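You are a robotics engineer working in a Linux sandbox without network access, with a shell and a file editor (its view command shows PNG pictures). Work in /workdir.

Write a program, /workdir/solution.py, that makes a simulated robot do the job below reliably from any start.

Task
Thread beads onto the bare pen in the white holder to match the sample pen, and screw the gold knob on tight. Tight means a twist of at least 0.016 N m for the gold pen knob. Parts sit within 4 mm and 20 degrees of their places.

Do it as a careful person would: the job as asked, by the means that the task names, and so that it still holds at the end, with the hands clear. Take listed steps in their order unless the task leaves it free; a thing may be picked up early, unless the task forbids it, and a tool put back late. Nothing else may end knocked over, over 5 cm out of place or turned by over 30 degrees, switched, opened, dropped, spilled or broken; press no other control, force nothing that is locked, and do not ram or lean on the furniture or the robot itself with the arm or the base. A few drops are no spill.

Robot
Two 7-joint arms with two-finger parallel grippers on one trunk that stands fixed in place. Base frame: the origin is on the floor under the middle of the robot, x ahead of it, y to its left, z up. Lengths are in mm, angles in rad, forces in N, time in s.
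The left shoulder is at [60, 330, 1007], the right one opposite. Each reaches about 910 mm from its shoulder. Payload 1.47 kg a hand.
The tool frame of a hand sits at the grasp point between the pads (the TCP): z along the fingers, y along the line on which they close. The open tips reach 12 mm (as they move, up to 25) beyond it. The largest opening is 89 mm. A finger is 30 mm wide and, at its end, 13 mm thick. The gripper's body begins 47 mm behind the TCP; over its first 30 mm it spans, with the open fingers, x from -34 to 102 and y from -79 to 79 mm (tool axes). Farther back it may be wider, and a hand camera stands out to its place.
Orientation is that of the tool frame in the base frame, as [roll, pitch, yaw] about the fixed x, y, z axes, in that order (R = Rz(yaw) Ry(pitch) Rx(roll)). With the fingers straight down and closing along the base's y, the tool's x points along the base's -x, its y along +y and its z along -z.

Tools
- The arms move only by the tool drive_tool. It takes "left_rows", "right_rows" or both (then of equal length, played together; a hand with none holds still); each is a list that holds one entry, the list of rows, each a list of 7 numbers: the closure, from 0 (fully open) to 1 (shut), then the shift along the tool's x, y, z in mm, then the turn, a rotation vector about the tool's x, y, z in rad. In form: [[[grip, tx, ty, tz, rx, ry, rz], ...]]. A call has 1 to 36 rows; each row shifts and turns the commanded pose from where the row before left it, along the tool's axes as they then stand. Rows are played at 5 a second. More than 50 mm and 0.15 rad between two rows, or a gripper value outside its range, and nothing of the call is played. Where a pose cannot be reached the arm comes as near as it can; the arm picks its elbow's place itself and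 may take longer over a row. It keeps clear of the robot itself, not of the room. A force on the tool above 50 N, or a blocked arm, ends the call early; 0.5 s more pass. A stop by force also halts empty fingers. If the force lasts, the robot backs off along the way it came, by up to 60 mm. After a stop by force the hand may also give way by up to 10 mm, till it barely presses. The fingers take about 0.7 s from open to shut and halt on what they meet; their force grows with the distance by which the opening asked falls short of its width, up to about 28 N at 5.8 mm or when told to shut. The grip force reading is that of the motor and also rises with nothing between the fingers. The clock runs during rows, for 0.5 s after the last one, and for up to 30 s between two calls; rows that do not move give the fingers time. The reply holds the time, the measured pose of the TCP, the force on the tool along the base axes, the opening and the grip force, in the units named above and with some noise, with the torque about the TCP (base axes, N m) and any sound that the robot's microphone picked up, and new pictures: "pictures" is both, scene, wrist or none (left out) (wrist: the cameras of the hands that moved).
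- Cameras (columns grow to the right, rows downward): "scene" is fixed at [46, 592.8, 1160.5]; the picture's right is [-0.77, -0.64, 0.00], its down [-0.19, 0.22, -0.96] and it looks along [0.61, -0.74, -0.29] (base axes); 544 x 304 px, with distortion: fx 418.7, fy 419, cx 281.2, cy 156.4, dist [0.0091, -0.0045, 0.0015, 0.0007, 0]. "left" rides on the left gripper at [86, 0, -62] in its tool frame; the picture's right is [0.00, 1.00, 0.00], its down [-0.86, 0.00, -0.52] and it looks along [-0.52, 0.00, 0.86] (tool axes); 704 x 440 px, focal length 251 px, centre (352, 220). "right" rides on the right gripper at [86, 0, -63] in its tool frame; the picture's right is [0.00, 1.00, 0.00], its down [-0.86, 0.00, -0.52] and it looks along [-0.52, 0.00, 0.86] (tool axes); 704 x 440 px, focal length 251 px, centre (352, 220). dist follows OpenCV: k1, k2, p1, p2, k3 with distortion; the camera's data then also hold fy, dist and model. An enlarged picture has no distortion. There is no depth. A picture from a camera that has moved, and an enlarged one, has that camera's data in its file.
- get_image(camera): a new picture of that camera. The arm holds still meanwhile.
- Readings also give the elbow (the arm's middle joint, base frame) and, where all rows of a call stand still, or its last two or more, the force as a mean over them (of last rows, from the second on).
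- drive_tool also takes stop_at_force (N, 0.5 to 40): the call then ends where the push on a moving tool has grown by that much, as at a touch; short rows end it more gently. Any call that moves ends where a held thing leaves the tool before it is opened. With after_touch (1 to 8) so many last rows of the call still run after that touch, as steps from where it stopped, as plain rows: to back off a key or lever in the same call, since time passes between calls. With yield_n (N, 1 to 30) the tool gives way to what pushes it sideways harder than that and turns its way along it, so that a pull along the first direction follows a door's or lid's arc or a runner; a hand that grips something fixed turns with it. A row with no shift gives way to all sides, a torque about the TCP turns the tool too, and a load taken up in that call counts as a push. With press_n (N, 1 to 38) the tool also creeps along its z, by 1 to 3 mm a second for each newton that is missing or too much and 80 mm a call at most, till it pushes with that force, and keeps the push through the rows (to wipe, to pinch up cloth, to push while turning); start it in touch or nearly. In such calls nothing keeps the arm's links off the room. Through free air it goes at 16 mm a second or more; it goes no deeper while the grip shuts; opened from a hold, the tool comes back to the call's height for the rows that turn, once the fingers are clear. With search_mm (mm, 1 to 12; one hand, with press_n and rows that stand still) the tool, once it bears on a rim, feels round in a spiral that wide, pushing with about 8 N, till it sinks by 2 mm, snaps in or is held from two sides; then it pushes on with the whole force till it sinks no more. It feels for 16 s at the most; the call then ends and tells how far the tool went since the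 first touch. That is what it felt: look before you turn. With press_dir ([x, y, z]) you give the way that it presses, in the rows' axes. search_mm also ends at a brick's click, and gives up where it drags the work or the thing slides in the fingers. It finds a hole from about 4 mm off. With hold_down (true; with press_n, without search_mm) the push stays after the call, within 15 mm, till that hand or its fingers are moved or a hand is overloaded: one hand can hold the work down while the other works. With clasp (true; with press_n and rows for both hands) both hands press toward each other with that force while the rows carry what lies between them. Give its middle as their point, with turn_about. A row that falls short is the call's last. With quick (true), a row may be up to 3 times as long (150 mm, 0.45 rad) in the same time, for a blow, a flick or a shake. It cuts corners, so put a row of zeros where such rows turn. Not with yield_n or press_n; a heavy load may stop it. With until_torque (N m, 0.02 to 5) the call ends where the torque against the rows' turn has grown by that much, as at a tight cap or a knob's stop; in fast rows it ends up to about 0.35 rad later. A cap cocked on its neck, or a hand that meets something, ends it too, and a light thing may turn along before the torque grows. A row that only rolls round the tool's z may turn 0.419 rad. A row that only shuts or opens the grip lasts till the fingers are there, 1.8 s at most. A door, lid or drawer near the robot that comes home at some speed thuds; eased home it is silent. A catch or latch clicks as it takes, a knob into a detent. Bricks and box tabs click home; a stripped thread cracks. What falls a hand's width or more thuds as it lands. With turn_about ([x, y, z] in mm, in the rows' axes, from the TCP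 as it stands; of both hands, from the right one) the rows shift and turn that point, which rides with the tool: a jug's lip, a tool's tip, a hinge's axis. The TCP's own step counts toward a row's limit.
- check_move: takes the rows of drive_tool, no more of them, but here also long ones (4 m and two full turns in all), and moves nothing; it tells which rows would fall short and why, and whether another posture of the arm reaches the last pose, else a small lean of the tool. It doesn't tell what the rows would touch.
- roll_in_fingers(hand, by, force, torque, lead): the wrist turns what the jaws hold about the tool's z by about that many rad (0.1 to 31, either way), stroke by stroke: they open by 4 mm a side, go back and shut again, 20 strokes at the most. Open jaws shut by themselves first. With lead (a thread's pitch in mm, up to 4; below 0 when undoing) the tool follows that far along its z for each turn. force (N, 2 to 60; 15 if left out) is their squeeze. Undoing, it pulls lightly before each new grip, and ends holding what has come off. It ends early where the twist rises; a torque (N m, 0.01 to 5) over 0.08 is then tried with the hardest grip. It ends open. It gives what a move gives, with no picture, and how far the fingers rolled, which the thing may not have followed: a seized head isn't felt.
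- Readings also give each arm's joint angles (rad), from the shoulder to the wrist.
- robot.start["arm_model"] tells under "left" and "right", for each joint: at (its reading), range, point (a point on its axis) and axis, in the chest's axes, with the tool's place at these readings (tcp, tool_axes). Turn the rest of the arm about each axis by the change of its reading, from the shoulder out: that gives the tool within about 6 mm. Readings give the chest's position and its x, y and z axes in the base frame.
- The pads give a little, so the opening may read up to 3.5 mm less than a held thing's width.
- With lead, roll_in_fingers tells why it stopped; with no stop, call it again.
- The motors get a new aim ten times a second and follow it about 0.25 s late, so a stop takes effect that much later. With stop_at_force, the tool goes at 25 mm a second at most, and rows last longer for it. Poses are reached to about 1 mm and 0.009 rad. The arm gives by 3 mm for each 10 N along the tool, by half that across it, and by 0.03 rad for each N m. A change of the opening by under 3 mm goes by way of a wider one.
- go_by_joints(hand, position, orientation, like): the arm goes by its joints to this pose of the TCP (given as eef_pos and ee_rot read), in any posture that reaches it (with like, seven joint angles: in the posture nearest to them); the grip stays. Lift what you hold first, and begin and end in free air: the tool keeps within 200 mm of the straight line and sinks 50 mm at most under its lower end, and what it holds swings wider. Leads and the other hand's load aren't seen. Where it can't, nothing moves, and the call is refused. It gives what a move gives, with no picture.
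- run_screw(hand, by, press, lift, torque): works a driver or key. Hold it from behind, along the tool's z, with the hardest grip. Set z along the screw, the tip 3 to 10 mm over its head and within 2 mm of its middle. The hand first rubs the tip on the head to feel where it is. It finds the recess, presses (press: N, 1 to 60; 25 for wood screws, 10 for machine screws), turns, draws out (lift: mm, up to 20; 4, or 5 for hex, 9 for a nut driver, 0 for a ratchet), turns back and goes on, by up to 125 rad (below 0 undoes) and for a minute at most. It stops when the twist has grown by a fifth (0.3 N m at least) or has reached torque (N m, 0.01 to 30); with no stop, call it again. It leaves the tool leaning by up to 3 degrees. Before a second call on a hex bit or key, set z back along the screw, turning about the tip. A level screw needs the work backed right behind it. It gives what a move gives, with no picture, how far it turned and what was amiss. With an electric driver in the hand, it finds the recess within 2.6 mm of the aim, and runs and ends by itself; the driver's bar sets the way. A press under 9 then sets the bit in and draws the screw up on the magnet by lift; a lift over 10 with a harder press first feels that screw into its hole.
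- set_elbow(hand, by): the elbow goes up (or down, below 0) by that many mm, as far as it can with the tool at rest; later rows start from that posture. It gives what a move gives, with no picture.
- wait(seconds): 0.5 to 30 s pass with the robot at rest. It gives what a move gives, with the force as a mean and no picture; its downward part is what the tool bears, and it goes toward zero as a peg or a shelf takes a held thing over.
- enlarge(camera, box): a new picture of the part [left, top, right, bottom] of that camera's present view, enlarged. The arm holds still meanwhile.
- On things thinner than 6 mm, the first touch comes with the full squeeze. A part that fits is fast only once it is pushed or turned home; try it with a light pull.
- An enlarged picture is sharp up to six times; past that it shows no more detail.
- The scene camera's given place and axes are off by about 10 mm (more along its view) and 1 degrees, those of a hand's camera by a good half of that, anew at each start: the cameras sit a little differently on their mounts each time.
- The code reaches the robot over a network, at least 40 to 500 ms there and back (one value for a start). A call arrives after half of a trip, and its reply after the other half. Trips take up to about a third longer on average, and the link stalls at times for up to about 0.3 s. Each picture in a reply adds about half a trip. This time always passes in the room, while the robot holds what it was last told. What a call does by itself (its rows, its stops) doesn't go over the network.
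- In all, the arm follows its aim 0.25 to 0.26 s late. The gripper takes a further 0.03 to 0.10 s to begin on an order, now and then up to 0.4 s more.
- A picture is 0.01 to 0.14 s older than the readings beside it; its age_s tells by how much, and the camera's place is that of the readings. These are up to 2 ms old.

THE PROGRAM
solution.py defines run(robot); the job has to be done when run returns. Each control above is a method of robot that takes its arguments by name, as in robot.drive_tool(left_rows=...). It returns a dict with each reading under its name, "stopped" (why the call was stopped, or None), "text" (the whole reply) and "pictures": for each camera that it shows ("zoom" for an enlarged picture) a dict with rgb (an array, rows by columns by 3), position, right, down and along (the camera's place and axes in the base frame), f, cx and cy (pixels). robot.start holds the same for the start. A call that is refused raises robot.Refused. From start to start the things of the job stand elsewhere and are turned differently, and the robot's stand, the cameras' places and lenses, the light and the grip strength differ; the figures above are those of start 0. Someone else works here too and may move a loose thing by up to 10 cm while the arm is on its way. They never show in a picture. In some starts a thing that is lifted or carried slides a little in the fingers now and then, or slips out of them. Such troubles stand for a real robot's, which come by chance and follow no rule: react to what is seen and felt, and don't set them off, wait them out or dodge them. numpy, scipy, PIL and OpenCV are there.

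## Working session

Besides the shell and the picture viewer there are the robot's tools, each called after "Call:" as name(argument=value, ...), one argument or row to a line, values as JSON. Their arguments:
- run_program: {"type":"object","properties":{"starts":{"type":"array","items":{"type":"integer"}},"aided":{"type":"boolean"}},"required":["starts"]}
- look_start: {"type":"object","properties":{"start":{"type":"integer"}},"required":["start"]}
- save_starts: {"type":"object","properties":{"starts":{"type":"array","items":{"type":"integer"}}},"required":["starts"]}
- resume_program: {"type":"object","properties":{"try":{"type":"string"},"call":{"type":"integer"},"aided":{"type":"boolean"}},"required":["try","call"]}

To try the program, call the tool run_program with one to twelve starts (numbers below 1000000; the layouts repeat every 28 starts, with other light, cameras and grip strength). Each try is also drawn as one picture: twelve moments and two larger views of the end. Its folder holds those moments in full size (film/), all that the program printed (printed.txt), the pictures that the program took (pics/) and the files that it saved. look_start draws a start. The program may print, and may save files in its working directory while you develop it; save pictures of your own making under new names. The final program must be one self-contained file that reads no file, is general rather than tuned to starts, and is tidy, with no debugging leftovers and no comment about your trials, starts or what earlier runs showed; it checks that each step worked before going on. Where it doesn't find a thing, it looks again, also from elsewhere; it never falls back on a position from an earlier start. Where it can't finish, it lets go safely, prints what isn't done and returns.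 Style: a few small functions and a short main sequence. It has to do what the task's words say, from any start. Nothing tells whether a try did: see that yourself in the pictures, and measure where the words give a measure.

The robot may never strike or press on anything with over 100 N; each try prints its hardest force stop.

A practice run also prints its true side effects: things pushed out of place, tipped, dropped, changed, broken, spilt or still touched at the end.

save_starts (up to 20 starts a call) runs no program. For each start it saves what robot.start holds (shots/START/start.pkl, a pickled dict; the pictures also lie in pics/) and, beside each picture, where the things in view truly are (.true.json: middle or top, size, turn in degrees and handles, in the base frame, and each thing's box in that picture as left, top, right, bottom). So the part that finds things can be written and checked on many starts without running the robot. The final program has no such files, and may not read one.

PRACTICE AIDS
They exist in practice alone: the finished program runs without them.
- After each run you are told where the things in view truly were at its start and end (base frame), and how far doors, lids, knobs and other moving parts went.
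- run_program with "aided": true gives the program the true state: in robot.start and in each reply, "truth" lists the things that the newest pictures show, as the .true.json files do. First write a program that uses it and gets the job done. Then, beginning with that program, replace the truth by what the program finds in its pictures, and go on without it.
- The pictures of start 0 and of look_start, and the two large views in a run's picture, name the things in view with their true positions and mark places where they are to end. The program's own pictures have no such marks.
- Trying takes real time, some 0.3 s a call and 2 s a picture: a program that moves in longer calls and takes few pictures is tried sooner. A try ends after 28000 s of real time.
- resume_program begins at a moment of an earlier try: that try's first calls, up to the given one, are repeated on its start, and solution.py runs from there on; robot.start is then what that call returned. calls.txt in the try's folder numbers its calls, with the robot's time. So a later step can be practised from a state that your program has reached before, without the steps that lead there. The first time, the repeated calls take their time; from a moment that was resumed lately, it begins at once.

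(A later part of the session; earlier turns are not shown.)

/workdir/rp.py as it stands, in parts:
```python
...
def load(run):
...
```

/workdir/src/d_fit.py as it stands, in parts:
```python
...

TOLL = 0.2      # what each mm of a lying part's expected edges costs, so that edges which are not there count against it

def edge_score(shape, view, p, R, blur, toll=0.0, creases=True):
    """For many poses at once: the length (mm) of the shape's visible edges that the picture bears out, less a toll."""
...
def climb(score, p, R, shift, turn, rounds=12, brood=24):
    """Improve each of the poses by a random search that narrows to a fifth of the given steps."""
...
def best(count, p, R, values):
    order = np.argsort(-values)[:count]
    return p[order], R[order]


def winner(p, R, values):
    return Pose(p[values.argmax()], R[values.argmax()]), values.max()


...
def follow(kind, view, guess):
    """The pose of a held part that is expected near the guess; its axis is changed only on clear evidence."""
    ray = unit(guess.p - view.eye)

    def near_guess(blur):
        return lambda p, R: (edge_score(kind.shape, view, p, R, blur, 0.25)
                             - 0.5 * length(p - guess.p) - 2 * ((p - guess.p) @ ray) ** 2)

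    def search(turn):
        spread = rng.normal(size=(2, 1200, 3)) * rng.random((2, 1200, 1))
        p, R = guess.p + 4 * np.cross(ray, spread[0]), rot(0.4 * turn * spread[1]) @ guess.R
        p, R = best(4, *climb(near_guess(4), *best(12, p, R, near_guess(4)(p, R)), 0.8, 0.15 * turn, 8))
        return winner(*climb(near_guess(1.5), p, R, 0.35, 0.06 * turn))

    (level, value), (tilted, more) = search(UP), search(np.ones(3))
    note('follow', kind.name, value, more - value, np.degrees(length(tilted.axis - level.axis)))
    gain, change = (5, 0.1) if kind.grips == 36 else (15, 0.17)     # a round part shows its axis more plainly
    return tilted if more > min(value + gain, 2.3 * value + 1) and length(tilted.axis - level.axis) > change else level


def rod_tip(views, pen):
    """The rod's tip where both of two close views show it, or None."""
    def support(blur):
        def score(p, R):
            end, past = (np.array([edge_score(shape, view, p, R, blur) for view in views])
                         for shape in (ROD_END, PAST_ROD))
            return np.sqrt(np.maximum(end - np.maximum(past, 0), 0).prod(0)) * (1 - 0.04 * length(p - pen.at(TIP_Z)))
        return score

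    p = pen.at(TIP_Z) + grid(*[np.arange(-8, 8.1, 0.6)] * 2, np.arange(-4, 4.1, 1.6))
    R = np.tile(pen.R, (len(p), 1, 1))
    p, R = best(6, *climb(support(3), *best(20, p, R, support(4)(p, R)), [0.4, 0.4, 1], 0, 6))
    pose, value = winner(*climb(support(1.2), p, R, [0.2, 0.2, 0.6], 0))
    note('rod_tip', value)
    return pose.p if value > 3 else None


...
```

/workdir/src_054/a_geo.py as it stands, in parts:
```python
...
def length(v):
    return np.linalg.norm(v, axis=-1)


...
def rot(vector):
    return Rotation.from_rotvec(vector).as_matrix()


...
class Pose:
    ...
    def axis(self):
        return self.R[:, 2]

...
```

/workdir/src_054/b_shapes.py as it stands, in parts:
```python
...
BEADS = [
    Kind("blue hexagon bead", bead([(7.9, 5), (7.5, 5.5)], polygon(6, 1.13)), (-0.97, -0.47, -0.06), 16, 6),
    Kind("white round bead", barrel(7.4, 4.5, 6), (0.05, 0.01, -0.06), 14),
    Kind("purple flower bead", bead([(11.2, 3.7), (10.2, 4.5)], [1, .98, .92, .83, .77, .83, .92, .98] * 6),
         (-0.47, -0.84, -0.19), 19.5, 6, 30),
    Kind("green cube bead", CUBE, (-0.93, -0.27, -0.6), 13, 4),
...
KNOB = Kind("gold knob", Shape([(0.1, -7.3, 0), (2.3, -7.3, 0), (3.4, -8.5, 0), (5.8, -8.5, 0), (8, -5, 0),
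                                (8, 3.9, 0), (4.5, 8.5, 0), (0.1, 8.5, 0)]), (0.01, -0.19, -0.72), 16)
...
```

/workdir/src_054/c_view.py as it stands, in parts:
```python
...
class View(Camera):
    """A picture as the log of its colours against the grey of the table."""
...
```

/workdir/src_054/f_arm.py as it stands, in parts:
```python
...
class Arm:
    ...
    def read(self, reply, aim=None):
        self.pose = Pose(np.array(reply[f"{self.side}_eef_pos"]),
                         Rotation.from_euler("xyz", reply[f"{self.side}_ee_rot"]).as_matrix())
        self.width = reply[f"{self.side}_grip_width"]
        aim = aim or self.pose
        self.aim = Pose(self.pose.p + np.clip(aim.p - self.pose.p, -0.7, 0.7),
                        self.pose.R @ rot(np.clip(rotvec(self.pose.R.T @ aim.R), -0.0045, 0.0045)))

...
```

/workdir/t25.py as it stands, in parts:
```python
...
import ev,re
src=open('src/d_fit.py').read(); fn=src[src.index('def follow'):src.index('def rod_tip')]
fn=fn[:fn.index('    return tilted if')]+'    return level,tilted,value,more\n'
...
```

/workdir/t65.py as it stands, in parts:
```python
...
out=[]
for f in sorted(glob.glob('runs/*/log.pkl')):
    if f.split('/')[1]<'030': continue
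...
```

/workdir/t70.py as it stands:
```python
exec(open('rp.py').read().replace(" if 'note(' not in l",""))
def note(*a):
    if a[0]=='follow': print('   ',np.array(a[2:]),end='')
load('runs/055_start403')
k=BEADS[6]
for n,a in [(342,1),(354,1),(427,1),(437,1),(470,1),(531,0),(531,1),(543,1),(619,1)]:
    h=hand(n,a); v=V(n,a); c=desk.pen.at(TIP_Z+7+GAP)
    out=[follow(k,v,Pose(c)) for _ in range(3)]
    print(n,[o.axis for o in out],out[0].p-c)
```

```bash
cd /workdir && python3 - <<'EOF'
s=open('src/d_fit.py').read()
old='''        return winner(*climb(near_guess(1.5), p, R, 0.35, 0.06 * turn))
'''
new='''        p, R = np.r_[p, p[0] + 0.5 * np.cross(ray, spread[0])], np.r_[R, rot(1.5 * turn * spread[1]) @ guess.R]
        p, R = best(4, *climb(near_guess(2.5), *best(16, p, R, near_guess(2.5)(p, R)), 0.4, 0.1 * turn, 6))
        return winner(*climb(near_guess(1.5), p, R, 0.35, 0.06 * turn))
'''
assert old in s
open('src/d_fit.py','w').write(s.replace(old,new))
import glob,pickle,random
out=[]; random.seed(0)
for f in sorted(glob.glob('runs/*/log.pkl')):
    if f.split('/')[1]<'036': continue
    for e in pickle.load(open(f,'rb')):
        if e[0]=='follow' and (random.random()<0.5 or '336' in f or '225' in f or '142' in f): out.append((f.split('/')[1],)+tuple(e[1:]))
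pickle.dump(out,open('cache/fols.pkl','wb')); print(len(out))
EOF
python3 t70.py
cat > t71.py <<'EOF'
exec(open('rp.py').read().replace(" if 'note(' not in l",""))
L=[]
def note(*a): L.append(a[2:])
sub=pickle.load(open('cache/fols.pkl','rb')); K={k.name:k for k in BEADS+[KNOB]}
def mk(d):
    v=View.__new__(View); v.eye,v.axes,v.f,v.centre=d['eye'],d['axes'],d['f'],d['centre']
    v.light=np.log(cv2.GaussianBlur(cv2.imdecode(d['png'],1).astype(np.float32),(0,0),0.7)+6)-np.float32(d['grey']); v.edge_maps={}; return v
half=int(sys.argv[1]); res=[]
for i,(run,a,old,tr) in enumerate(sub):
    if i%2!=half: continue
    k=K[a[0]]; g=Pose(*a[2][1:]); new=follow(k,mk(a[1]),g)
    oa=old[2][:,2]; ang=np.degrees(np.arccos(min(1,new.axis@oa))); dp=length(new.p-old[1])
    res.append(dp)
    if ang>1 or dp>0.8: print(i,run,a[1]['n'],k.name[:6],'old',oa,'new',new.axis,round(ang),round(dp,1),np.array(L[-1]),flush=True)
print(len(res),np.percentile(res,[50,90,98]))
EOF
export OMP_NUM_THREADS=1 OPENBLAS_NUM_THREADS=1; time (python3 t71.py 0 > o0.txt & python3 t71.py 1 > o1.txt; wait); cat o0.txt o1.txt
```

```text
329
    [ 1.42 19.31 67.34]    [ 1.43 19.44 67.39]    [ 1.41 19.35 67.2 ]342 [array([0.92, 0.23, 0.31]), array([0.92, 0.22, 0.31]), array([0.92, 0.23, 0.31])] [ 2.02 -0.62 -1.18]
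    [ 0.45 18.48 93.43]    [ 0.46 18.68 93.27]    [ 0.44 18.37 93.3 ]354 [array([-0.92, -0.23, -0.33]), array([-0.92, -0.24, -0.33]), array([-0.92, -0.22, -0.33])] [ 1.68 -1.68 -1.14]
    [-3.18 15.77 75.12]    [-3.12 15.77 75.6 ]    [-3.1  15.85 75.83]427 [array([-0.04, -0.99,  0.14]), array([-0.04, -0.99,  0.13]), array([-0.04, -0.99,  0.12])] [ 0.23  1.58 -0.9 ]
    [-2.67 18.36 57.8 ]    [-2.67 18.31 57.42]    [-0.58 16.24 58.44]437 [array([-0.02, -0.87,  0.49]), array([-0.01, -0.87,  0.5 ]), array([-0.04, -0.88,  0.48])] [-1.64  0.29  0.87]
    [-0.76 27.16 50.28]    [-0.76 27.15 50.17]    [-0.59 27.16 49.99]470 [array([0.79, 0.06, 0.61]), array([0.79, 0.06, 0.62]), array([0.78, 0.06, 0.62])] [ 0.9  -2.44 -0.16]
    [10.06 26.59 98.41]    [10.08 26.88 59.1 ]    [10.06 26.58 98.36]531 [array([-0.71,  0.52, -0.48]), array([ 0.71, -0.53,  0.47]), array([-0.71,  0.52, -0.47])] [ 0.32 -0.27 -0.55]
    [-0.52 27.56 58.51]    [-0.56 28.   58.88]    [-0.58 28.26 59.  ]531 [array([ 0.72, -0.51,  0.48]), array([ 0.71, -0.52,  0.47]), array([ 0.73, -0.5 ,  0.47])] [-0.46 -0.72  0.58]
    [ 2.97 29.66 59.13]    [ 2.96 29.87 98.03]    [ 2.95 29.78 59.26]543 [array([ 0.73, -0.5 ,  0.47]), array([-0.72,  0.51, -0.46]), array([ 0.72, -0.51,  0.47])] [ 0.11 -0.79  0.29]
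    [-3.27 19.85 68.21]    [-3.29 19.74 68.54]    [-3.3  19.76 68.34]619 [array([-0.91, -0.29,  0.29]), array([-0.91, -0.29,  0.28]), array([-0.91, -0.29,  0.29])] [-1.25 -0.78  0.61]
8 039_start142 95 white  old [-0.  0.  1.] new [ 0.47 -0.85  0.25] 75 0.2 [12.77  5.19 69.85]
12 039_start142 202 red ba old [-0.  0.  1.] new [ 0.09 -0.05  0.99] 6 0.5 [21.07  8.24  5.81]
48 041_start155 175 green  old [ 0.   -0.02  1.  ] new [0.02 0.   1.  ] 2 0.3 [23.31  0.61  1.95]
62 041_start161 167 green  old [ 0.02 -0.    1.  ] new [-0.02  0.    1.  ] 2 0.3 [31.66  0.31  1.31]
70 041_start165 91 white  old [-0.01 -0.01  1.  ] new [-0.01  0.01  1.  ] 1 0.2 [26.38  0.11  0.34]
86 041_start178 194 red ba old [0.24 0.02 0.97] new [ 0.24 -0.03  0.97] 2 0.4 [26.    2.08  3.94]
312 054_start336 308 gold k old [ 0. -0.  1.] new [-0.09  0.08  0.99] 7 0.3 [14.32  9.28  7.07]
314 054_start336 356 gold k old [-0.  0.  1.] new [-0.1   0.07  0.99] 7 0.4 [14.58  9.48  6.75]
326 054_start364 248 yellow old [-0.15  0.2   0.97] new [-0.18  0.25  0.95] 3 0.3 [21.24 19.69 17.2 ]
165 [0.08 0.24 0.37]
13 039_start142 220 red ba old [-0. -0.  1.] new [ 0.07 -0.07  0.99] 6 0.6 [20.24  9.12  5.81]
19 039_start143 60 blue h old [ 0.01 -0.    1.  ] new [-0.01 -0.01  1.  ] 2 1.0 [11.7   6.93  3.71]
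61 041_start161 155 green  old [ 0.02 -0.    1.  ] new [-0.02  0.    1.  ] 2 0.4 [30.64  1.07  6.69]
71 041_start165 186 red ba old [-0.   -0.01  1.  ] new [ 0.01 -0.    1.  ] 1 0.1 [16.92 -0.08  0.18]
173 046_start217 167 green  old [0.03 0.   1.  ] new [ 0.   -0.03  1.  ] 2 0.2 [32.16  0.3   3.16]
205 047_start225 292 green  old [0. 0. 1.] new [0.73 0.68 0.07] 86 1.1 [ 7.73 15.36 78.14]
263 054_start297 304 yellow old [-0.01 -0.    1.  ] new [0.01 0.01 1.  ] 1 0.2 [41.45  3.7   1.29]
313 054_start336 332 gold k old [-0. -0.  1.] new [-0.13  0.1   0.99] 10 0.3 [14.34  9.31  9.46]
315 054_start336 380 gold k old [-0. -0.  1.] new [-0.1   0.07  0.99] 7 0.2 [14.78  8.84  7.03]
164 [0.09 0.23 0.46]
real	2m40.019s
user	5m3.997s
sys	0m10.860s
```

```bash
cd /workdir && python3 - <<'EOF'
s=open('src/d_fit.py').read()
old=s[s.index("    gain, change = (5, 0.1)"):s.index("def rod_tip")]
new='''    change = length(tilted.axis - level.axis)
    needed = min(15, 1.3 * value + 1, 40 * change if kind.grips == 36 else 15)     # round parts show a lean plainly
    return tilted if change > 0.1 and more > value + needed else level


'''
s=s.replace(old,new)
old='''        return lambda p, R: (edge_score(kind.shape, view, p, R, blur, 0.25)
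'''
new='''        return lambda p, R: (edge_score(kind.shape, view, p, R, blur, 0.25) - 99 * (R[..., 2] @ guess.axis < 0)
'''
assert old in s
s=s.replace(old,new)
s=s.replace("TOLL = 0.2      # what each mm of a lying part's expected edges costs, so that edges which are not there count against it","TOLL = 0.2      # the cost of each mm of expected edge, so that edges which are not seen count against a pose")
open('src/d_fit.py','w').write(s)
EOF
python3 t70.py | cut -c1-150
export OMP_NUM_THREADS=1 OPENBLAS_NUM_THREADS=1; (python3 t71.py 0 > o0.txt & python3 t71.py 1 > o1.txt; wait); cat o0.txt o1.txt | grep -v " [12] 0\.[0-9] \["; sh fin.sh; cp solution.py final_f.py; cp -r src src_056; awk 'length>120' solution.py
```

```text
    [ 1.42 19.28 67.1 ]    [ 1.43 19.4  67.17]    [ 1.41 19.35 67.2 ]342 [array([0.92, 0.23, 0.31]), array([0.92, 0.22, 0.31]), array([0.92, 0.23, 0.3
    [ 0.45 13.11 61.01]    [ 0.46 12.97 50.94]    [ 0.44 18.66 66.57]354 [array([-0.68, -0.59,  0.43]), array([-0.02,  0.8 ,  0.6 ]), array([0.92, 0.2
    [-3.18 15.9  75.39]    [-3.12 15.86 75.79]    [-3.1  15.81 76.06]427 [array([-0.04, -0.99,  0.13]), array([-0.04, -0.99,  0.13]), array([-0.04, -0
    [-2.67 18.19 57.27]    [-2.67 18.32 58.24]    [-0.58 16.2  57.85]437 [array([-0.02, -0.87,  0.5 ]), array([-0.03, -0.87,  0.48]), array([-0.03, -0
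    [-0.76 27.05 50.37]    [-0.76 27.2  50.11]    [-0.59 27.26 49.96]470 [array([0.79, 0.06, 0.61]), array([0.78, 0.06, 0.62]), array([0.78, 0.07, 0.6
    [10.06 26.6  58.61]    [10.08 26.7  59.16]    [10.06 26.23 59.16]531 [array([ 0.71, -0.52,  0.48]), array([ 0.71, -0.53,  0.47]), array([ 0.71, -0
    [-0.52 27.56 58.51]    [-0.56 27.98 58.91]    [-0.58 28.26 59.  ]531 [array([ 0.72, -0.51,  0.48]), array([ 0.72, -0.52,  0.47]), array([ 0.73, -0
    [ 2.97 29.66 59.13]    [ 2.96 29.82 58.96]    [ 2.95 29.78 59.26]543 [array([ 0.73, -0.5 ,  0.47]), array([ 0.72, -0.51,  0.47]), array([ 0.72, -0
    [-3.27 19.8  68.13]    [-3.29 19.73 68.19]    [-3.3  19.82 68.32]619 [array([-0.91, -0.29,  0.29]), array([-0.91, -0.3 ,  0.29]), array([-0.91, -0
12 039_start142 202 red ba old [-0.  0.  1.] new [ 0.09 -0.05  0.99] 6 0.5 [21.07  8.24  5.81]
310 054_start336 240 yellow old [-0. -0.  1.] new [0.15 0.05 0.99] 9 0.7 [38.41 15.78  9.08]
312 054_start336 308 gold k old [ 0. -0.  1.] new [-0.09  0.08  0.99] 7 0.3 [14.32  9.28  7.07]
314 054_start336 356 gold k old [-0.  0.  1.] new [-0.1   0.07  0.99] 7 0.4 [14.58  9.48  6.75]
326 054_start364 248 yellow old [-0.15  0.2   0.97] new [-0.18  0.25  0.95] 3 0.3 [21.24 19.69 17.2 ]
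165 [0.08 0.25 0.38]
13 039_start142 220 red ba old [-0. -0.  1.] new [ 0.07 -0.07  0.99] 6 0.6 [20.24  9.12  5.81]
19 039_start143 60 blue h old [ 0.01 -0.    1.  ] new [-0.01 -0.01  1.  ] 2 1.0 [11.7   6.93  3.71]
205 047_start225 292 green  old [0. 0. 1.] new [0.73 0.68 0.07] 86 1.1 [ 7.73 15.36 78.14]
313 054_start336 332 gold k old [-0. -0.  1.] new [-0.13  0.1   0.99] 10 0.3 [14.34  9.31  9.46]
315 054_start336 380 gold k old [-0. -0.  1.] new [-0.1   0.07  0.99] 7 0.2 [14.78  8.84  7.03]
164 [0.09 0.23 0.46]
```

```bash
cd /workdir && python3 - <<'EOF'
s=open('src/d_fit.py').read()
old=s[s.index("    needed = min(15, 1.3"):s.index("def rod_tip")]
new='''    least, gain = (0.1, min(40 * change, 15)) if kind.grips == 36 else (0.17, 15)   # round parts show a lean plainly
    return tilted if change > least and more > value + min(gain, 1.3 * value + 1) else level


'''
open('src/d_fit.py','w').write(s.replace(old,new))
EOF
python3 t70.py | cut -c1-100 | tail -3; sh fin.sh; cp solution.py final_f.py; rm -r src_056; cp -r src src_056; awk 'length>120' solution.py; diff final_e.py final_f.py; free -m
```

```text
    [-0.52 27.56 58.51]    [-0.56 27.98 58.91]    [-0.58 28.26 59.  ]531 [array([ 0.72, -0.51,  0.48
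    [ 2.97 29.66 59.13]    [ 2.96 29.82 58.96]    [ 2.95 29.78 59.26]543 [array([ 0.73, -0.5 ,  0.47
    [-3.27 19.8  68.13]    [-3.29 19.73 68.19]    [-3.3  19.82 68.32]619 [array([-0.91, -0.29,  0.29
312a313,315
> TOLL = 0.2      # the cost of each mm of expected edge, so that edges which are not seen count against a pose
> 
> 
322c325
<     gain = ((seen * np.conj(run) / run).real - toll) * abs(run)
---
>     gain = ((seen * np.conj(run) / run).real - toll / blur ** 0.5) * abs(run)
326,327c329,330
< def fit_of(shape, views, blur):
<     return lambda p, R: sum(edge_score(shape, view, p, R, blur) for view in views) / len(views)
---
> def fit_of(shape, views, blur, toll=0.0):
>     return lambda p, R: sum(edge_score(shape, view, p, R, blur, toll) for view in views) / len(views)
358c361
<     coarse, middle, fine = (fit_of(kind.shape, [view], blur) for blur in (6, 2, 1))
---
>     coarse, middle, fine = (fit_of(kind.shape, [view], blur, toll) for blur, toll in ((6, 0), (2, TOLL), (1, TOLL)))
369c372
<     pose, value = winner(*climb(fine, p, R, [0.4, 0.4, 0], 0.07 * free, 10, 16))
---
>     pose, _ = winner(*climb(fine, p, R, [0.4, 0.4, 0], 0.07 * free, 10, 16))
372c375,376
<     outline = edge_score(kind.shape, view, pose.p[None], pose.R[None], 1, creases=False)[0] / kind.shape.radius
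---
>     outline, edges = (edge_score(kind.shape, view, pose.p[None], pose.R[None], 1, 0, creases)[0] / kind.shape.radius
>                       for creases in (False, True))
375c379
<     return pose if colour > 0.45 and value > 4.3 * strictness * kind.shape.radius else None
---
>     return pose if colour > 0.45 and edges > 4.3 * strictness else None
381c385
<         return sum(edge_score(kind.shape, view, pose.p + shift, R, 2) for view, pose in sightings)
---
>         return sum(edge_score(kind.shape, view, pose.p + shift, R, 2, TOLL) for view, pose in sightings)
407c411
<         return lambda p, R: (edge_score(kind.shape, view, p, R, blur, 0.25 / blur ** 0.5)
---
>         return lambda p, R: (edge_score(kind.shape, view, p, R, blur, 0.25) - 99 * (R[..., 2] @ guess.axis < 0)
413a418,419
>         p, R = np.r_[p, p[0] + 0.5 * np.cross(ray, spread[0])], np.r_[R, rot(1.5 * turn * spread[1]) @ guess.R]
>         p, R = best(4, *climb(near_guess(2.5), *best(16, p, R, near_guess(2.5)(p, R)), 0.4, 0.1 * turn, 6))
417c423,425
<     return tilted if more > min(value + 15, 2.3 * value + 1) and length(tilted.axis - level.axis) > 0.17 else level
---
>     change = length(tilted.axis - level.axis)
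>     least, gain = (0.1, min(40 * change, 15)) if kind.grips == 36 else (0.17, 15)   # round parts show a lean plainly
>     return tilted if change > least and more > value + min(gain, 1.3 * value + 1) else level
               total        used        free      shared  buff/cache   available
Mem:            3987         427        3080          13         737        3559
Swap:              0           0           0
```

Call:
run_program(
  starts=[403,336,412,413,414,415,416,417,418,419,420,421],
)

```text
start 403: the program ran to its end; ended at 644 s after 441 calls; force stops 0; side effects: none; picture: runs/056_start403/film.png
truly, at the start (base frame, mm): bare pen stand middle [560.0, -35.0, 844.0], turned -90.0 degrees; blue hexagon bead middle [483.0, 22.0, 763.0], turned -29.0 degrees; white round bead middle [466.0, -125.0, 764.0], turned 26.0 degrees; purple flower bead middle [476.0, 200.0, 754.0], turned -107.0 degrees; green cube bead middle [658.0, 231.0, 756.0], turned 163.0 degrees; red barrel bead middle [643.0, 72.0, 764.0], turned 147.0 degrees; yellow star bead middle [496.0, 1.0, 762.0], turned 86.0 degrees; pink round bead middle [655.0, 168.0, 758.0], turned 40.0 degrees; gold pen knob middle [525.0, -139.0, 766.0], turned -70.0 degrees; finished sample pen middle [612.0, -145.0, 849.0], turned -90.0 degrees; cream bead board middle [560.0, -15.0, 754.0], turned -90.0 degrees; orange cube bead middle [562.0, 38.0, 764.0], turned 25.0 degrees; black round bead middle [501.0, 88.0, 765.0], turned -67.0 degrees
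truly, at the end (base frame, mm): bare pen stand middle [559.0, -37.0, 844.0], turned -89.0 degrees; blue hexagon bead middle [558.0, -37.0, 847.0], turned -16.0 degrees; white round bead middle [558.0, -37.0, 859.0], turned 38.0 degrees; purple flower bead middle [558.0, -37.0, 869.0], turned -114.0 degrees; green cube bead middle [558.0, -37.0, 880.0], turned 156.0 degrees; red barrel bead middle [558.0, -37.0, 893.0], turned 128.0 degrees; yellow star bead middle [559.0, -37.0, 904.0], turned 98.0 degrees; pink round bead middle [558.0, -37.0, 915.0], turned -72.0 degrees; gold pen knob middle [559.0, -37.0, 932.0], turned -61.0 degrees
truly, parts that move: top left drawer slides from 0 (shut) to 360 (open) mm: 0 at the start, 0 to 0 on the way, 0 at the end; middle left drawer slides from 0 (shut) to 360 (open) mm: 0 at the start, 0 to 0 on the way, 0 at the end

start 336: the program ran to its end; ended at 800 s after 416 calls; force stops 0; side effects: none; picture: runs/056_start336/film.png
truly, at the start (base frame, mm): bare pen stand middle [665.0, -40.0, 844.0], turned -88.0 degrees; blue hexagon bead middle [613.0, 132.0, 763.0], turned -123.0 degrees; white round bead middle [587.0, 37.0, 764.0], turned -81.0 degrees; purple flower bead middle [683.0, 251.0, 754.0], turned 32.0 degrees; green cube bead middle [694.0, 208.0, 756.0], turned -122.0 degrees; red barrel bead middle [746.0, -13.0, 764.0], turned -62.0 degrees; yellow star bead middle [571.0, -199.0, 761.0], turned 104.0 degrees; pink round bead middle [623.0, 209.0, 757.0], turned 136.0 degrees; gold pen knob middle [552.0, -136.0, 758.0], turned -92.0 degrees; black round bead middle [602.0, 81.0, 765.0], turned -65.0 degrees; orange cube bead middle [664.0, 33.0, 764.0], turned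 27.0 degrees; cream bead board middle [664.0, -20.0, 754.0], turned -88.0 degrees; finished sample pen middle [720.0, -148.0, 849.0], turned -88.0 degrees
truly, at the end (base frame, mm): bare pen stand middle [667.0, -39.0, 844.0], turned -89.0 degrees; blue hexagon bead middle [667.0, -39.0, 847.0], turned -120.0 degrees; white round bead middle [667.0, -39.0, 859.0], turned -93.0 degrees; purple flower bead middle [667.0, -39.0, 869.0], turned 3.0 degrees; green cube bead middle [667.0, -39.0, 880.0], turned -119.0 degrees; red barrel bead middle [667.0, -39.0, 893.0], turned 16.0 degrees; yellow star bead middle [666.0, -39.0, 904.0], turned -116.0 degrees; pink round bead middle [667.0, -39.0, 915.0], turned 115.0 degrees; gold pen knob middle [667.0, -39.0, 932.0], turned 110.0 degrees
truly, parts that move: top left drawer slides from 0 (shut) to 360 (open) mm: 0 at the start, 0 to 0 on the way, 0 at the end; middle left drawer slides from 0 (shut) to 360 (open) mm: 0 at the start, 0 to 0 on the way, 0 at the end

start 412: the program ran to its end; ended at 753 s after 501 calls; force stops 0; side effects: none; picture: runs/056_start412/film.png
truly, at the start (base frame, mm): bare pen stand middle [726.0, -91.0, 844.0], turned -87.0 degrees; blue hexagon bead middle [720.0, -194.0, 763.0], turned -129.0 degrees; white round bead middle [616.0, -76.0, 756.0], turned -134.0 degrees; purple flower bead middle [719.0, 180.0, 754.0], turned 104.0 degrees; green cube bead middle [673.0, 154.0, 756.0], turned -11.0 degrees; red barrel bead middle [791.0, -62.0, 764.0], turned -95.0 degrees; yellow star bead middle [634.0, -173.0, 762.0], turned 24.0 degrees; pink round bead middle [760.0, 179.0, 757.0], turned 167.0 degrees; gold pen knob middle [660.0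, -110.0, 766.0], turned -84.0 degrees; black round bead middle [661.0, 29.0, 765.0], turned -64.0 degrees; orange cube bead middle [725.0, -18.0, 764.0], turned 28.0 degrees; cream bead board middle [725.0, -71.0, 754.0], turned -87.0 degrees
truly, at the end (base frame, mm): bare pen stand middle [726.0, -91.0, 844.0], turned -87.0 degrees; blue hexagon bead middle [727.0, -91.0, 847.0], turned -120.0 degrees; white round bead middle [727.0, -91.0, 859.0], turned 82.0 degrees; purple flower bead middle [727.0, -91.0, 869.0], turned 107.0 degrees; green cube bead middle [727.0, -90.0, 880.0], turned -32.0 degrees; red barrel bead middle [800.0, -120.0, 764.0], turned -98.0 degrees; yellow star bead middle [634.0, -173.0, 762.0], turned 24.0 degrees; pink round bead middle [760.0, 179.0, 757.0], turned 167.0 degrees; gold pen knob middle [660.0, -110.0, 766.0], turned -84.0 degrees
truly, parts that move: top left drawer slides from 0 (shut) to 360 (open) mm: 0 at the start, 0 to 0 on the way, 0 at the end; middle left drawer slides from 0 (shut) to 360 (open) mm: 0 at the start, 0 to 0 on the way, 0 at the end
Not done: threading the beads and screwing the knob on (the red barrel bead could not be picked up). Beads threaded: 4.

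start 413: the program ran to its end; ended at 993 s after 603 calls; force stops 0; side effects: none; picture: runs/056_start413/film.png
truly, at the start (base frame, mm): bare pen stand middle [813.0, 21.0, 844.0], turned 158.0 degrees; blue hexagon bead middle [637.0, -31.0, 763.0], turned 85.0 degrees; white round bead middle [661.0, -163.0, 756.0], turned -173.0 degrees; purple flower bead middle [603.0, 238.0, 754.0], turned 153.0 degrees; green cube bead middle [715.0, 267.0, 756.0], turned 92.0 degrees; red barrel bead middle [698.0, 15.0, 764.0], turned -105.0 degrees; yellow star bead middle [600.0, 20.0, 754.0], turned 49.0 degrees; pink round bead middle [763.0, 184.0, 765.0], turned -152.0 degrees; gold pen knob middle [638.0, 15.0, 766.0], turned -106.0 degrees; black round bead middle [651.0, 138.0, 765.0], turned -67.0 degrees; finished sample pen middle [762.0, -95.0, 849.0], turned -90.0 degrees; orange cube bead middle [712.0, 88.0, 764.0], turned 25.0 degrees; cream bead board middle [710.0, 35.0, 754.0], turned -90.0 degrees
truly, at the end (base frame, mm): bare pen stand middle [801.0, 24.0, 844.0], turned 146.0 degrees; blue hexagon bead middle [801.0, 25.0, 847.0], turned 111.0 degrees; white round bead middle [801.0, 25.0, 859.0], turned -149.0 degrees; purple flower bead middle [801.0, 25.0, 869.0], turned 176.0 degrees; green cube bead middle [801.0, 25.0, 880.0], turned 145.0 degrees; red barrel bead middle [801.0, 25.0, 893.0], turned 136.0 degrees; yellow star bead middle [801.0, 24.0, 904.0], turned 154.0 degrees; pink round bead middle [801.0, 25.0, 915.0], turned -131.0 degrees; gold pen knob middle [801.0, 24.0, 932.0], turned -155.0 degrees
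truly, parts that move: top left drawer slides from 0 (shut) to 360 (open) mm: 0 at the start, 0 to 0 on the way, 0 at the end; middle left drawer slides from 0 (shut) to 360 (open) mm: 0 at the start, 0 to 0 on the way, 0 at the end

start 414: the program ran to its end; ended at 817 s after 506 calls; force stops 0; side effects: none; picture: runs/056_start414/film.png
truly, at the start (base frame, mm): bare pen stand middle [771.0, -37.0, 844.0], turned -131.0 degrees; blue hexagon bead middle [622.0, 123.0, 763.0], turned 38.0 degrees; white round bead middle [619.0, -82.0, 764.0], turned 72.0 degrees; purple flower bead middle [592.0, 133.0, 754.0], turned 32.0 degrees; green cube bead middle [653.0, 195.0, 756.0], turned -52.0 degrees; red barrel bead middle [690.0, -60.0, 764.0], turned 120.0 degrees; yellow star bead middle [584.0, 21.0, 754.0], turned 72.0 degrees; pink round bead middle [635.0, 230.0, 757.0], turned 16.0 degrees; gold pen knob middle [661.0, -244.0, 759.0], turned -124.0 degrees; black round bead middle [651.0, 88.0, 765.0], turned -67.0 degrees; orange cube bead middle [712.0, 38.0, 764.0], turned 25.0 degrees; cream bead board middle [710.0, -15.0, 754.0], turned -90.0 degrees
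truly, at the end (base frame, mm): bare pen stand middle [772.0, -33.0, 844.0], turned -145.0 degrees; blue hexagon bead middle [771.0, -32.0, 847.0], turned 53.0 degrees; white round bead middle [772.0, -32.0, 859.0], turned 20.0 degrees; purple flower bead middle [772.0, -33.0, 869.0], turned 36.0 degrees; green cube bead middle [771.0, -32.0, 880.0], turned -84.0 degrees; red barrel bead middle [771.0, -32.0, 893.0], turned 110.0 degrees; yellow star bead middle [772.0, -33.0, 904.0], turned 68.0 degrees; pink round bead middle [771.0, -32.0, 915.0], turned -21.0 degrees; gold pen knob middle [772.0, -33.0, 932.0], turned -115.0 degrees
truly, parts that move: top left drawer slides from 0 (shut) to 360 (open) mm: 0 at the start, 0 to 0 on the way, 0 at the end

start 415: the program ran to its end; ended at 736 s after 457 calls; force stops 0; side effects: none; picture: runs/056_start415/film.png
truly, at the start (base frame, mm): bare pen stand middle [622.0, -3.0, 844.0], turned -12.0 degrees; blue hexagon bead middle [537.0, 21.0, 763.0], turned 159.0 degrees; white round bead middle [436.0, -8.0, 756.0], turned -92.0 degrees; purple flower bead middle [517.0, 205.0, 762.0], turned -84.0 degrees; green cube bead middle [458.0, 249.0, 756.0], turned 160.0 degrees; red barrel bead middle [490.0, -16.0, 764.0], turned -118.0 degrees; yellow star bead middle [500.0, -173.0, 754.0], turned -56.0 degrees; pink round bead middle [581.0, 275.0, 757.0], turned -20.0 degrees; gold pen knob middle [673.0, 65.0, 766.0], turned -155.0 degrees; finished sample pen middle [618.0, -93.0, 849.0], turned -93.0 degrees; black round bead middle [519.0, 145.0, 765.0], turned -70.0 degrees; cream bead board middle [573.0, 39.0, 754.0], turned -93.0 degrees; orange cube bead middle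 [577.0, 92.0, 764.0], turned 22.0 degrees
truly, at the end (base frame, mm): bare pen stand middle [621.0, 3.0, 844.0], turned -20.0 degrees; blue hexagon bead middle [621.0, 3.0, 847.0], turned 171.0 degrees; white round bead middle [621.0, 3.0, 859.0], turned -131.0 degrees; purple flower bead middle [621.0, 3.0, 869.0], turned -133.0 degrees; green cube bead middle [620.0, 3.0, 880.0], turned 137.0 degrees; red barrel bead middle [622.0, 3.0, 893.0], turned -123.0 degrees; yellow star bead middle [621.0, 2.0, 904.0], turned -53.0 degrees; pink round bead middle [621.0, 3.0, 915.0], turned -48.0 degrees; gold pen knob middle [621.0, 3.0, 932.0], turned -131.0 degrees
truly, parts that move: top left drawer slides from 0 (shut) to 360 (open) mm: 0 at the start, 0 to 0 on the way, 0 at the end; middle left drawer slides from 0 (shut) to 360 (open) mm: 0 at the start, 0 to 0 on the way, 0 at the end

start 416: the program ran to its end; ended at 871 s after 464 calls; force stops 0; side effects: none; picture: runs/056_start416/film.png
truly, at the start (base frame, mm): bare pen stand middle [701.0, -89.0, 844.0], turned 168.0 degrees; blue hexagon bead middle [534.0, -131.0, 763.0], turned 75.0 degrees; white round bead middle [493.0, -123.0, 756.0], turned -176.0 degrees; purple flower bead middle [610.0, 237.0, 754.0], turned -115.0 degrees; green cube bead middle [607.0, 168.0, 756.0], turned 176.0 degrees; red barrel bead middle [685.0, 65.0, 764.0], turned -2.0 degrees; yellow star bead middle [655.0, -276.0, 754.0], turned 173.0 degrees; pink round bead middle [483.0, 101.0, 757.0], turned 102.0 degrees; gold pen knob middle [557.0, -279.0, 758.0], turned 30.0 degrees; finished sample pen middle [662.0, -195.0, 849.0], turned -90.0 degrees; black round bead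 middle [551.0, 38.0, 765.0], turned -67.0 degrees; cream bead board middle [610.0, -65.0, 754.0], turned -90.0 degrees; orange cube bead middle [612.0, -12.0, 764.0], turned 25.0 degrees
truly, at the end (base frame, mm): bare pen stand middle [697.0, -92.0, 844.0], turned 162.0 degrees; blue hexagon bead middle [696.0, -92.0, 847.0], turned 43.0 degrees; white round bead middle [696.0, -92.0, 859.0], turned -159.0 degrees; purple flower bead middle [696.0, -92.0, 869.0], turned -147.0 degrees; green cube bead middle [696.0, -92.0, 880.0], turned 105.0 degrees; red barrel bead middle [696.0, -92.0, 893.0], turned -16.0 degrees; yellow star bead middle [697.0, -91.0, 904.0], turned 152.0 degrees; pink round bead middle [696.0, -92.0, 915.0], turned 114.0 degrees; gold pen knob middle [697.0, -92.0, 932.0], turned 94.0 degrees
truly, parts that move: top left drawer slides from 0 (shut) to 360 (open) mm: 0 at the start, 0 to 0 on the way, 0 at the end; middle left drawer slides from 0 (shut) to 360 (open) mm: 0 at the start, 0 to 0 on the way, 0 at the end

start 417: the program ran to its end; ended at 732 s after 459 calls; force stops 0; side effects: none; picture: runs/056_start417/film.png
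truly, at the start (base frame, mm): bare pen stand middle [552.0, -236.0, 844.0], turned -69.0 degrees; blue hexagon bead middle [528.0, -137.0, 763.0], turned 140.0 degrees; white round bead middle [692.0, -79.0, 764.0], turned 107.0 degrees; purple flower bead middle [583.0, 110.0, 759.0], turned 130.0 degrees; green cube bead middle [560.0, 195.0, 756.0], turned 100.0 degrees; red barrel bead middle [608.0, -57.0, 764.0], turned -116.0 degrees; yellow star bead middle [497.0, -143.0, 758.0], turned 6.0 degrees; pink round bead middle [555.0, 74.0, 765.0], turned -34.0 degrees; gold pen knob middle [530.0, -75.0, 766.0], turned 38.0 degrees; black round bead middle [565.0, 32.0, 765.0], turned -73.0 degrees; finished sample pen middle [652.0, -210.0, 849.0], turned -96.0 degrees; orange cube bead middle [620.0, -24.0, 764.0], turned 19.0 degrees
truly, at the end (base frame, mm): bare pen stand middle [552.0, -237.0, 844.0], turned -70.0 degrees; blue hexagon bead middle [551.0, -237.0, 847.0], turned 167.0 degrees; white round bead middle [551.0, -237.0, 859.0], turned 94.0 degrees; purple flower bead middle [551.0, -237.0, 869.0], turned -13.0 degrees; green cube bead middle [551.0, -237.0, 880.0], turned 100.0 degrees; red barrel bead middle [551.0, -237.0, 893.0], turned -146.0 degrees; yellow star bead middle [552.0, -236.0, 904.0], turned 129.0 degrees; pink round bead middle [552.0, -237.0, 915.0], turned -28.0 degrees; gold pen knob middle [552.0, -237.0, 932.0], turned 22.0 degrees
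truly, parts that move: top left drawer slides from 0 (shut) to 360 (open) mm: 0 at the start, 0 to 0 on the way, 0 at the end; middle left drawer slides from 0 (shut) to 360 (open) mm: 0 at the start, 0 to 0 on the way, 0 at the end

start 418: the program ran to its end; ended at 752 s after 466 calls; force stops 0; side effects: none; picture: runs/056_start418/film.png
truly, at the start (base frame, mm): bare pen stand middle [513.0, -164.0, 844.0], turned 95.0 degrees; blue hexagon bead middle [669.0, -123.0, 763.0], turned -9.0 degrees; white round bead middle [697.0, -20.0, 764.0], turned 166.0 degrees; purple flower bead middle [520.0, 166.0, 754.0], turned 6.0 degrees; green cube bead middle [624.0, 146.0, 756.0], turned 56.0 degrees; red barrel bead middle [593.0, 6.0, 764.0], turned -169.0 degrees; yellow star bead middle [611.0, -69.0, 762.0], turned -89.0 degrees; pink round bead middle [572.0, 185.0, 757.0], turned 100.0 degrees; gold pen knob middle [599.0, -154.0, 766.0], turned -94.0 degrees; black round bead middle [553.0, 28.0, 765.0], turned -70.0 degrees; orange cube bead middle [611.0, -25.0, 764.0], turned 22.0 degrees; finished sample pen middle [651.0, -210.0, 849.0], turned -93.0 degrees; cream bead board middle [606.0, -77.0, 754.0], turned -93.0 degrees
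truly, at the end (base frame, mm): bare pen stand middle [517.0, -157.0, 844.0], turned 89.0 degrees; blue hexagon bead middle [518.0, -156.0, 847.0], turned -19.0 degrees; white round bead middle [518.0, -156.0, 859.0], turned 168.0 degrees; purple flower bead middle [518.0, -156.0, 869.0], turned -22.0 degrees; green cube bead middle [518.0, -157.0, 880.0], turned 36.0 degrees; red barrel bead middle [518.0, -156.0, 893.0], turned -73.0 degrees; yellow star bead middle [517.0, -156.0, 904.0], turned -92.0 degrees; pink round bead middle [518.0, -156.0, 915.0], turned 39.0 degrees; gold pen knob middle [517.0, -157.0, 932.0], turned -58.0 degrees
truly, parts that move: top left drawer slides from 0 (shut) to 360 (open) mm: 0 at the start, 0 to 0 on the way, 0 at the end; middle left drawer slides from 0 (shut) to 360 (open) mm: 0 at the start, 0 to 0 on the way, 0 at the end

start 419: the program ran to its end; ended at 620 s after 414 calls; force stops 0; side effects: none; picture: runs/056_start419/film.png
truly, at the start (base frame, mm): bare pen stand middle [489.0, -276.0, 842.0], turned 103.0 degrees; blue hexagon bead middle [502.0, -32.0, 763.0], turned 23.0 degrees; white round bead middle [640.0, -141.0, 764.0], turned -128.0 degrees; purple flower bead middle [598.0, 200.0, 754.0], turned 137.0 degrees; green cube bead middle [599.0, 139.0, 756.0], turned 37.0 degrees; red barrel bead middle [486.0, -100.0, 764.0], turned 2.0 degrees; yellow star bead middle [632.0, -28.0, 762.0], turned -89.0 degrees; pink round bead middle [560.0, 133.0, 757.0], turned -178.0 degrees; gold pen knob middle [556.0, -64.0, 766.0], turned 158.0 degrees; black round bead middle [485.0, 21.0, 765.0], turned -64.0 degrees; orange cube bead middle [548.0, -26.0, 764.0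], turned 28.0 degrees; cream bead board middle [548.0, -79.0, 754.0], turned -87.0 degrees; finished sample pen middle [606.0, -206.0, 849.0], turned -87.0 degrees; swatch card middle [750.0, 173.0, 751.0], turned -86.0 degrees
truly, at the end (base frame, mm): bare pen stand middle [490.0, -280.0, 841.0], turned 92.0 degrees; blue hexagon bead middle [489.0, -280.0, 844.0], turned -38.0 degrees; white round bead middle [490.0, -283.0, 855.0], turned 129.0 degrees; purple flower bead middle [489.0, -285.0, 866.0], turned 104.0 degrees; green cube bead middle [490.0, -287.0, 876.0], turned -9.0 degrees; red barrel bead middle [490.0, -290.0, 889.0], turned -40.0 degrees; yellow star bead middle [489.0, -292.0, 900.0], turned -129.0 degrees; pink round bead middle [490.0, -295.0, 911.0], turned 127.0 degrees; gold pen knob middle [490.0, -297.0, 928.0], turned 106.0 degrees
truly, parts that move: top left drawer slides from 0 (shut) to 360 (open) mm: 0 at the start, 0 to 0 on the way, 0 at the end

start 420: the program ran to its end; ended at 740 s after 431 calls; force stops 0; side effects: none; picture: runs/056_start420/film.png
truly, at the start (base frame, mm): bare pen stand middle [665.0, -40.0, 844.0], turned -88.0 degrees; blue hexagon bead middle [613.0, 132.0, 763.0], turned -123.0 degrees; white round bead middle [587.0, 37.0, 764.0], turned -81.0 degrees; purple flower bead middle [683.0, 251.0, 754.0], turned 32.0 degrees; green cube bead middle [694.0, 208.0, 756.0], turned -122.0 degrees; red barrel bead middle [746.0, -13.0, 764.0], turned -62.0 degrees; yellow star bead middle [571.0, -199.0, 761.0], turned 104.0 degrees; pink round bead middle [623.0, 209.0, 757.0], turned 136.0 degrees; gold pen knob middle [552.0, -136.0, 758.0], turned -92.0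 degrees; black round bead middle [602.0, 81.0, 765.0], turned -65.0 degrees; orange cube bead middle [664.0, 33.0, 764.0], turned 27.0 degrees
truly, at the end (base frame, mm): bare pen stand middle [664.0, -39.0, 844.0], turned -89.0 degrees; blue hexagon bead middle [664.0, -38.0, 847.0], turned -120.0 degrees; white round bead middle [664.0, -38.0, 859.0], turned -95.0 degrees; purple flower bead middle [664.0, -38.0, 869.0], turned 3.0 degrees; green cube bead middle [664.0, -38.0, 880.0], turned -118.0 degrees; red barrel bead middle [664.0, -39.0, 893.0], turned -16.0 degrees; yellow star bead middle [663.0, -38.0, 904.0], turned -117.0 degrees; pink round bead middle [665.0, -38.0, 915.0], turned 130.0 degrees; gold pen knob middle [664.0, -39.0, 932.0], turned 105.0 degrees
truly, parts that move: top left drawer slides from 0 (shut) to 360 (open) mm: 0 at the start, 0 to 0 on the way, 0 at the end; middle left drawer slides from 0 (shut) to 360 (open) mm: 0 at the start, 0 to 0 on the way, 0 at the end

start 421: the program ran to its end; ended at 735 s after 421 calls; force stops 0; side effects: none; picture: runs/056_start421/film.png
truly, at the start (base frame, mm): bare pen stand middle [613.0, -194.0, 844.0], turned -5.0 degrees; blue hexagon bead middle [587.0, -36.0, 763.0], turned -47.0 degrees; white round bead middle [664.0, -289.0, 756.0], turned 151.0 degrees; purple flower bead middle [616.0, 218.0, 754.0], turned -97.0 degrees; green cube bead middle [740.0, 195.0, 756.0], turned -54.0 degrees; red barrel bead middle [758.0, 33.0, 764.0], turned 159.0 degrees; yellow star bead middle [765.0, -18.0, 762.0], turned -12.0 degrees; pink round bead middle [591.0, 155.0, 757.0], turned -128.0 degrees; gold pen knob middle [732.0, -104.0, 766.0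], turned 120.0 degrees; finished sample pen middle [724.0, -213.0, 849.0], turned -91.0 degrees; cream bead board middle [674.0, -82.0, 754.0], turned -91.0 degrees
truly, at the end (base frame, mm): bare pen stand middle [612.0, -196.0, 844.0], turned -9.0 degrees; blue hexagon bead middle [611.0, -196.0, 847.0], turned -48.0 degrees; white round bead middle [612.0, -196.0, 859.0], turned 152.0 degrees; purple flower bead middle [611.0, -196.0, 869.0], turned -142.0 degrees; green cube bead middle [611.0, -196.0, 880.0], turned -49.0 degrees; red barrel bead middle [611.0, -196.0, 893.0], turned 145.0 degrees; yellow star bead middle [611.0, -197.0, 904.0], turned -24.0 degrees; pink round bead middle [611.0, -196.0, 915.0], turned -157.0 degrees; gold pen knob middle [612.0, -196.0, 932.0], turned 122.0 degrees
truly, parts that move: top left drawer slides from 0 (shut) to 360 (open) mm: 0 at the start, 0 to 0 on the way, 0 at the end; middle left drawer slides from 0 (shut) to 360 (open) mm: 0 at the start, 0 to 0 on the way, 0 at the end
```

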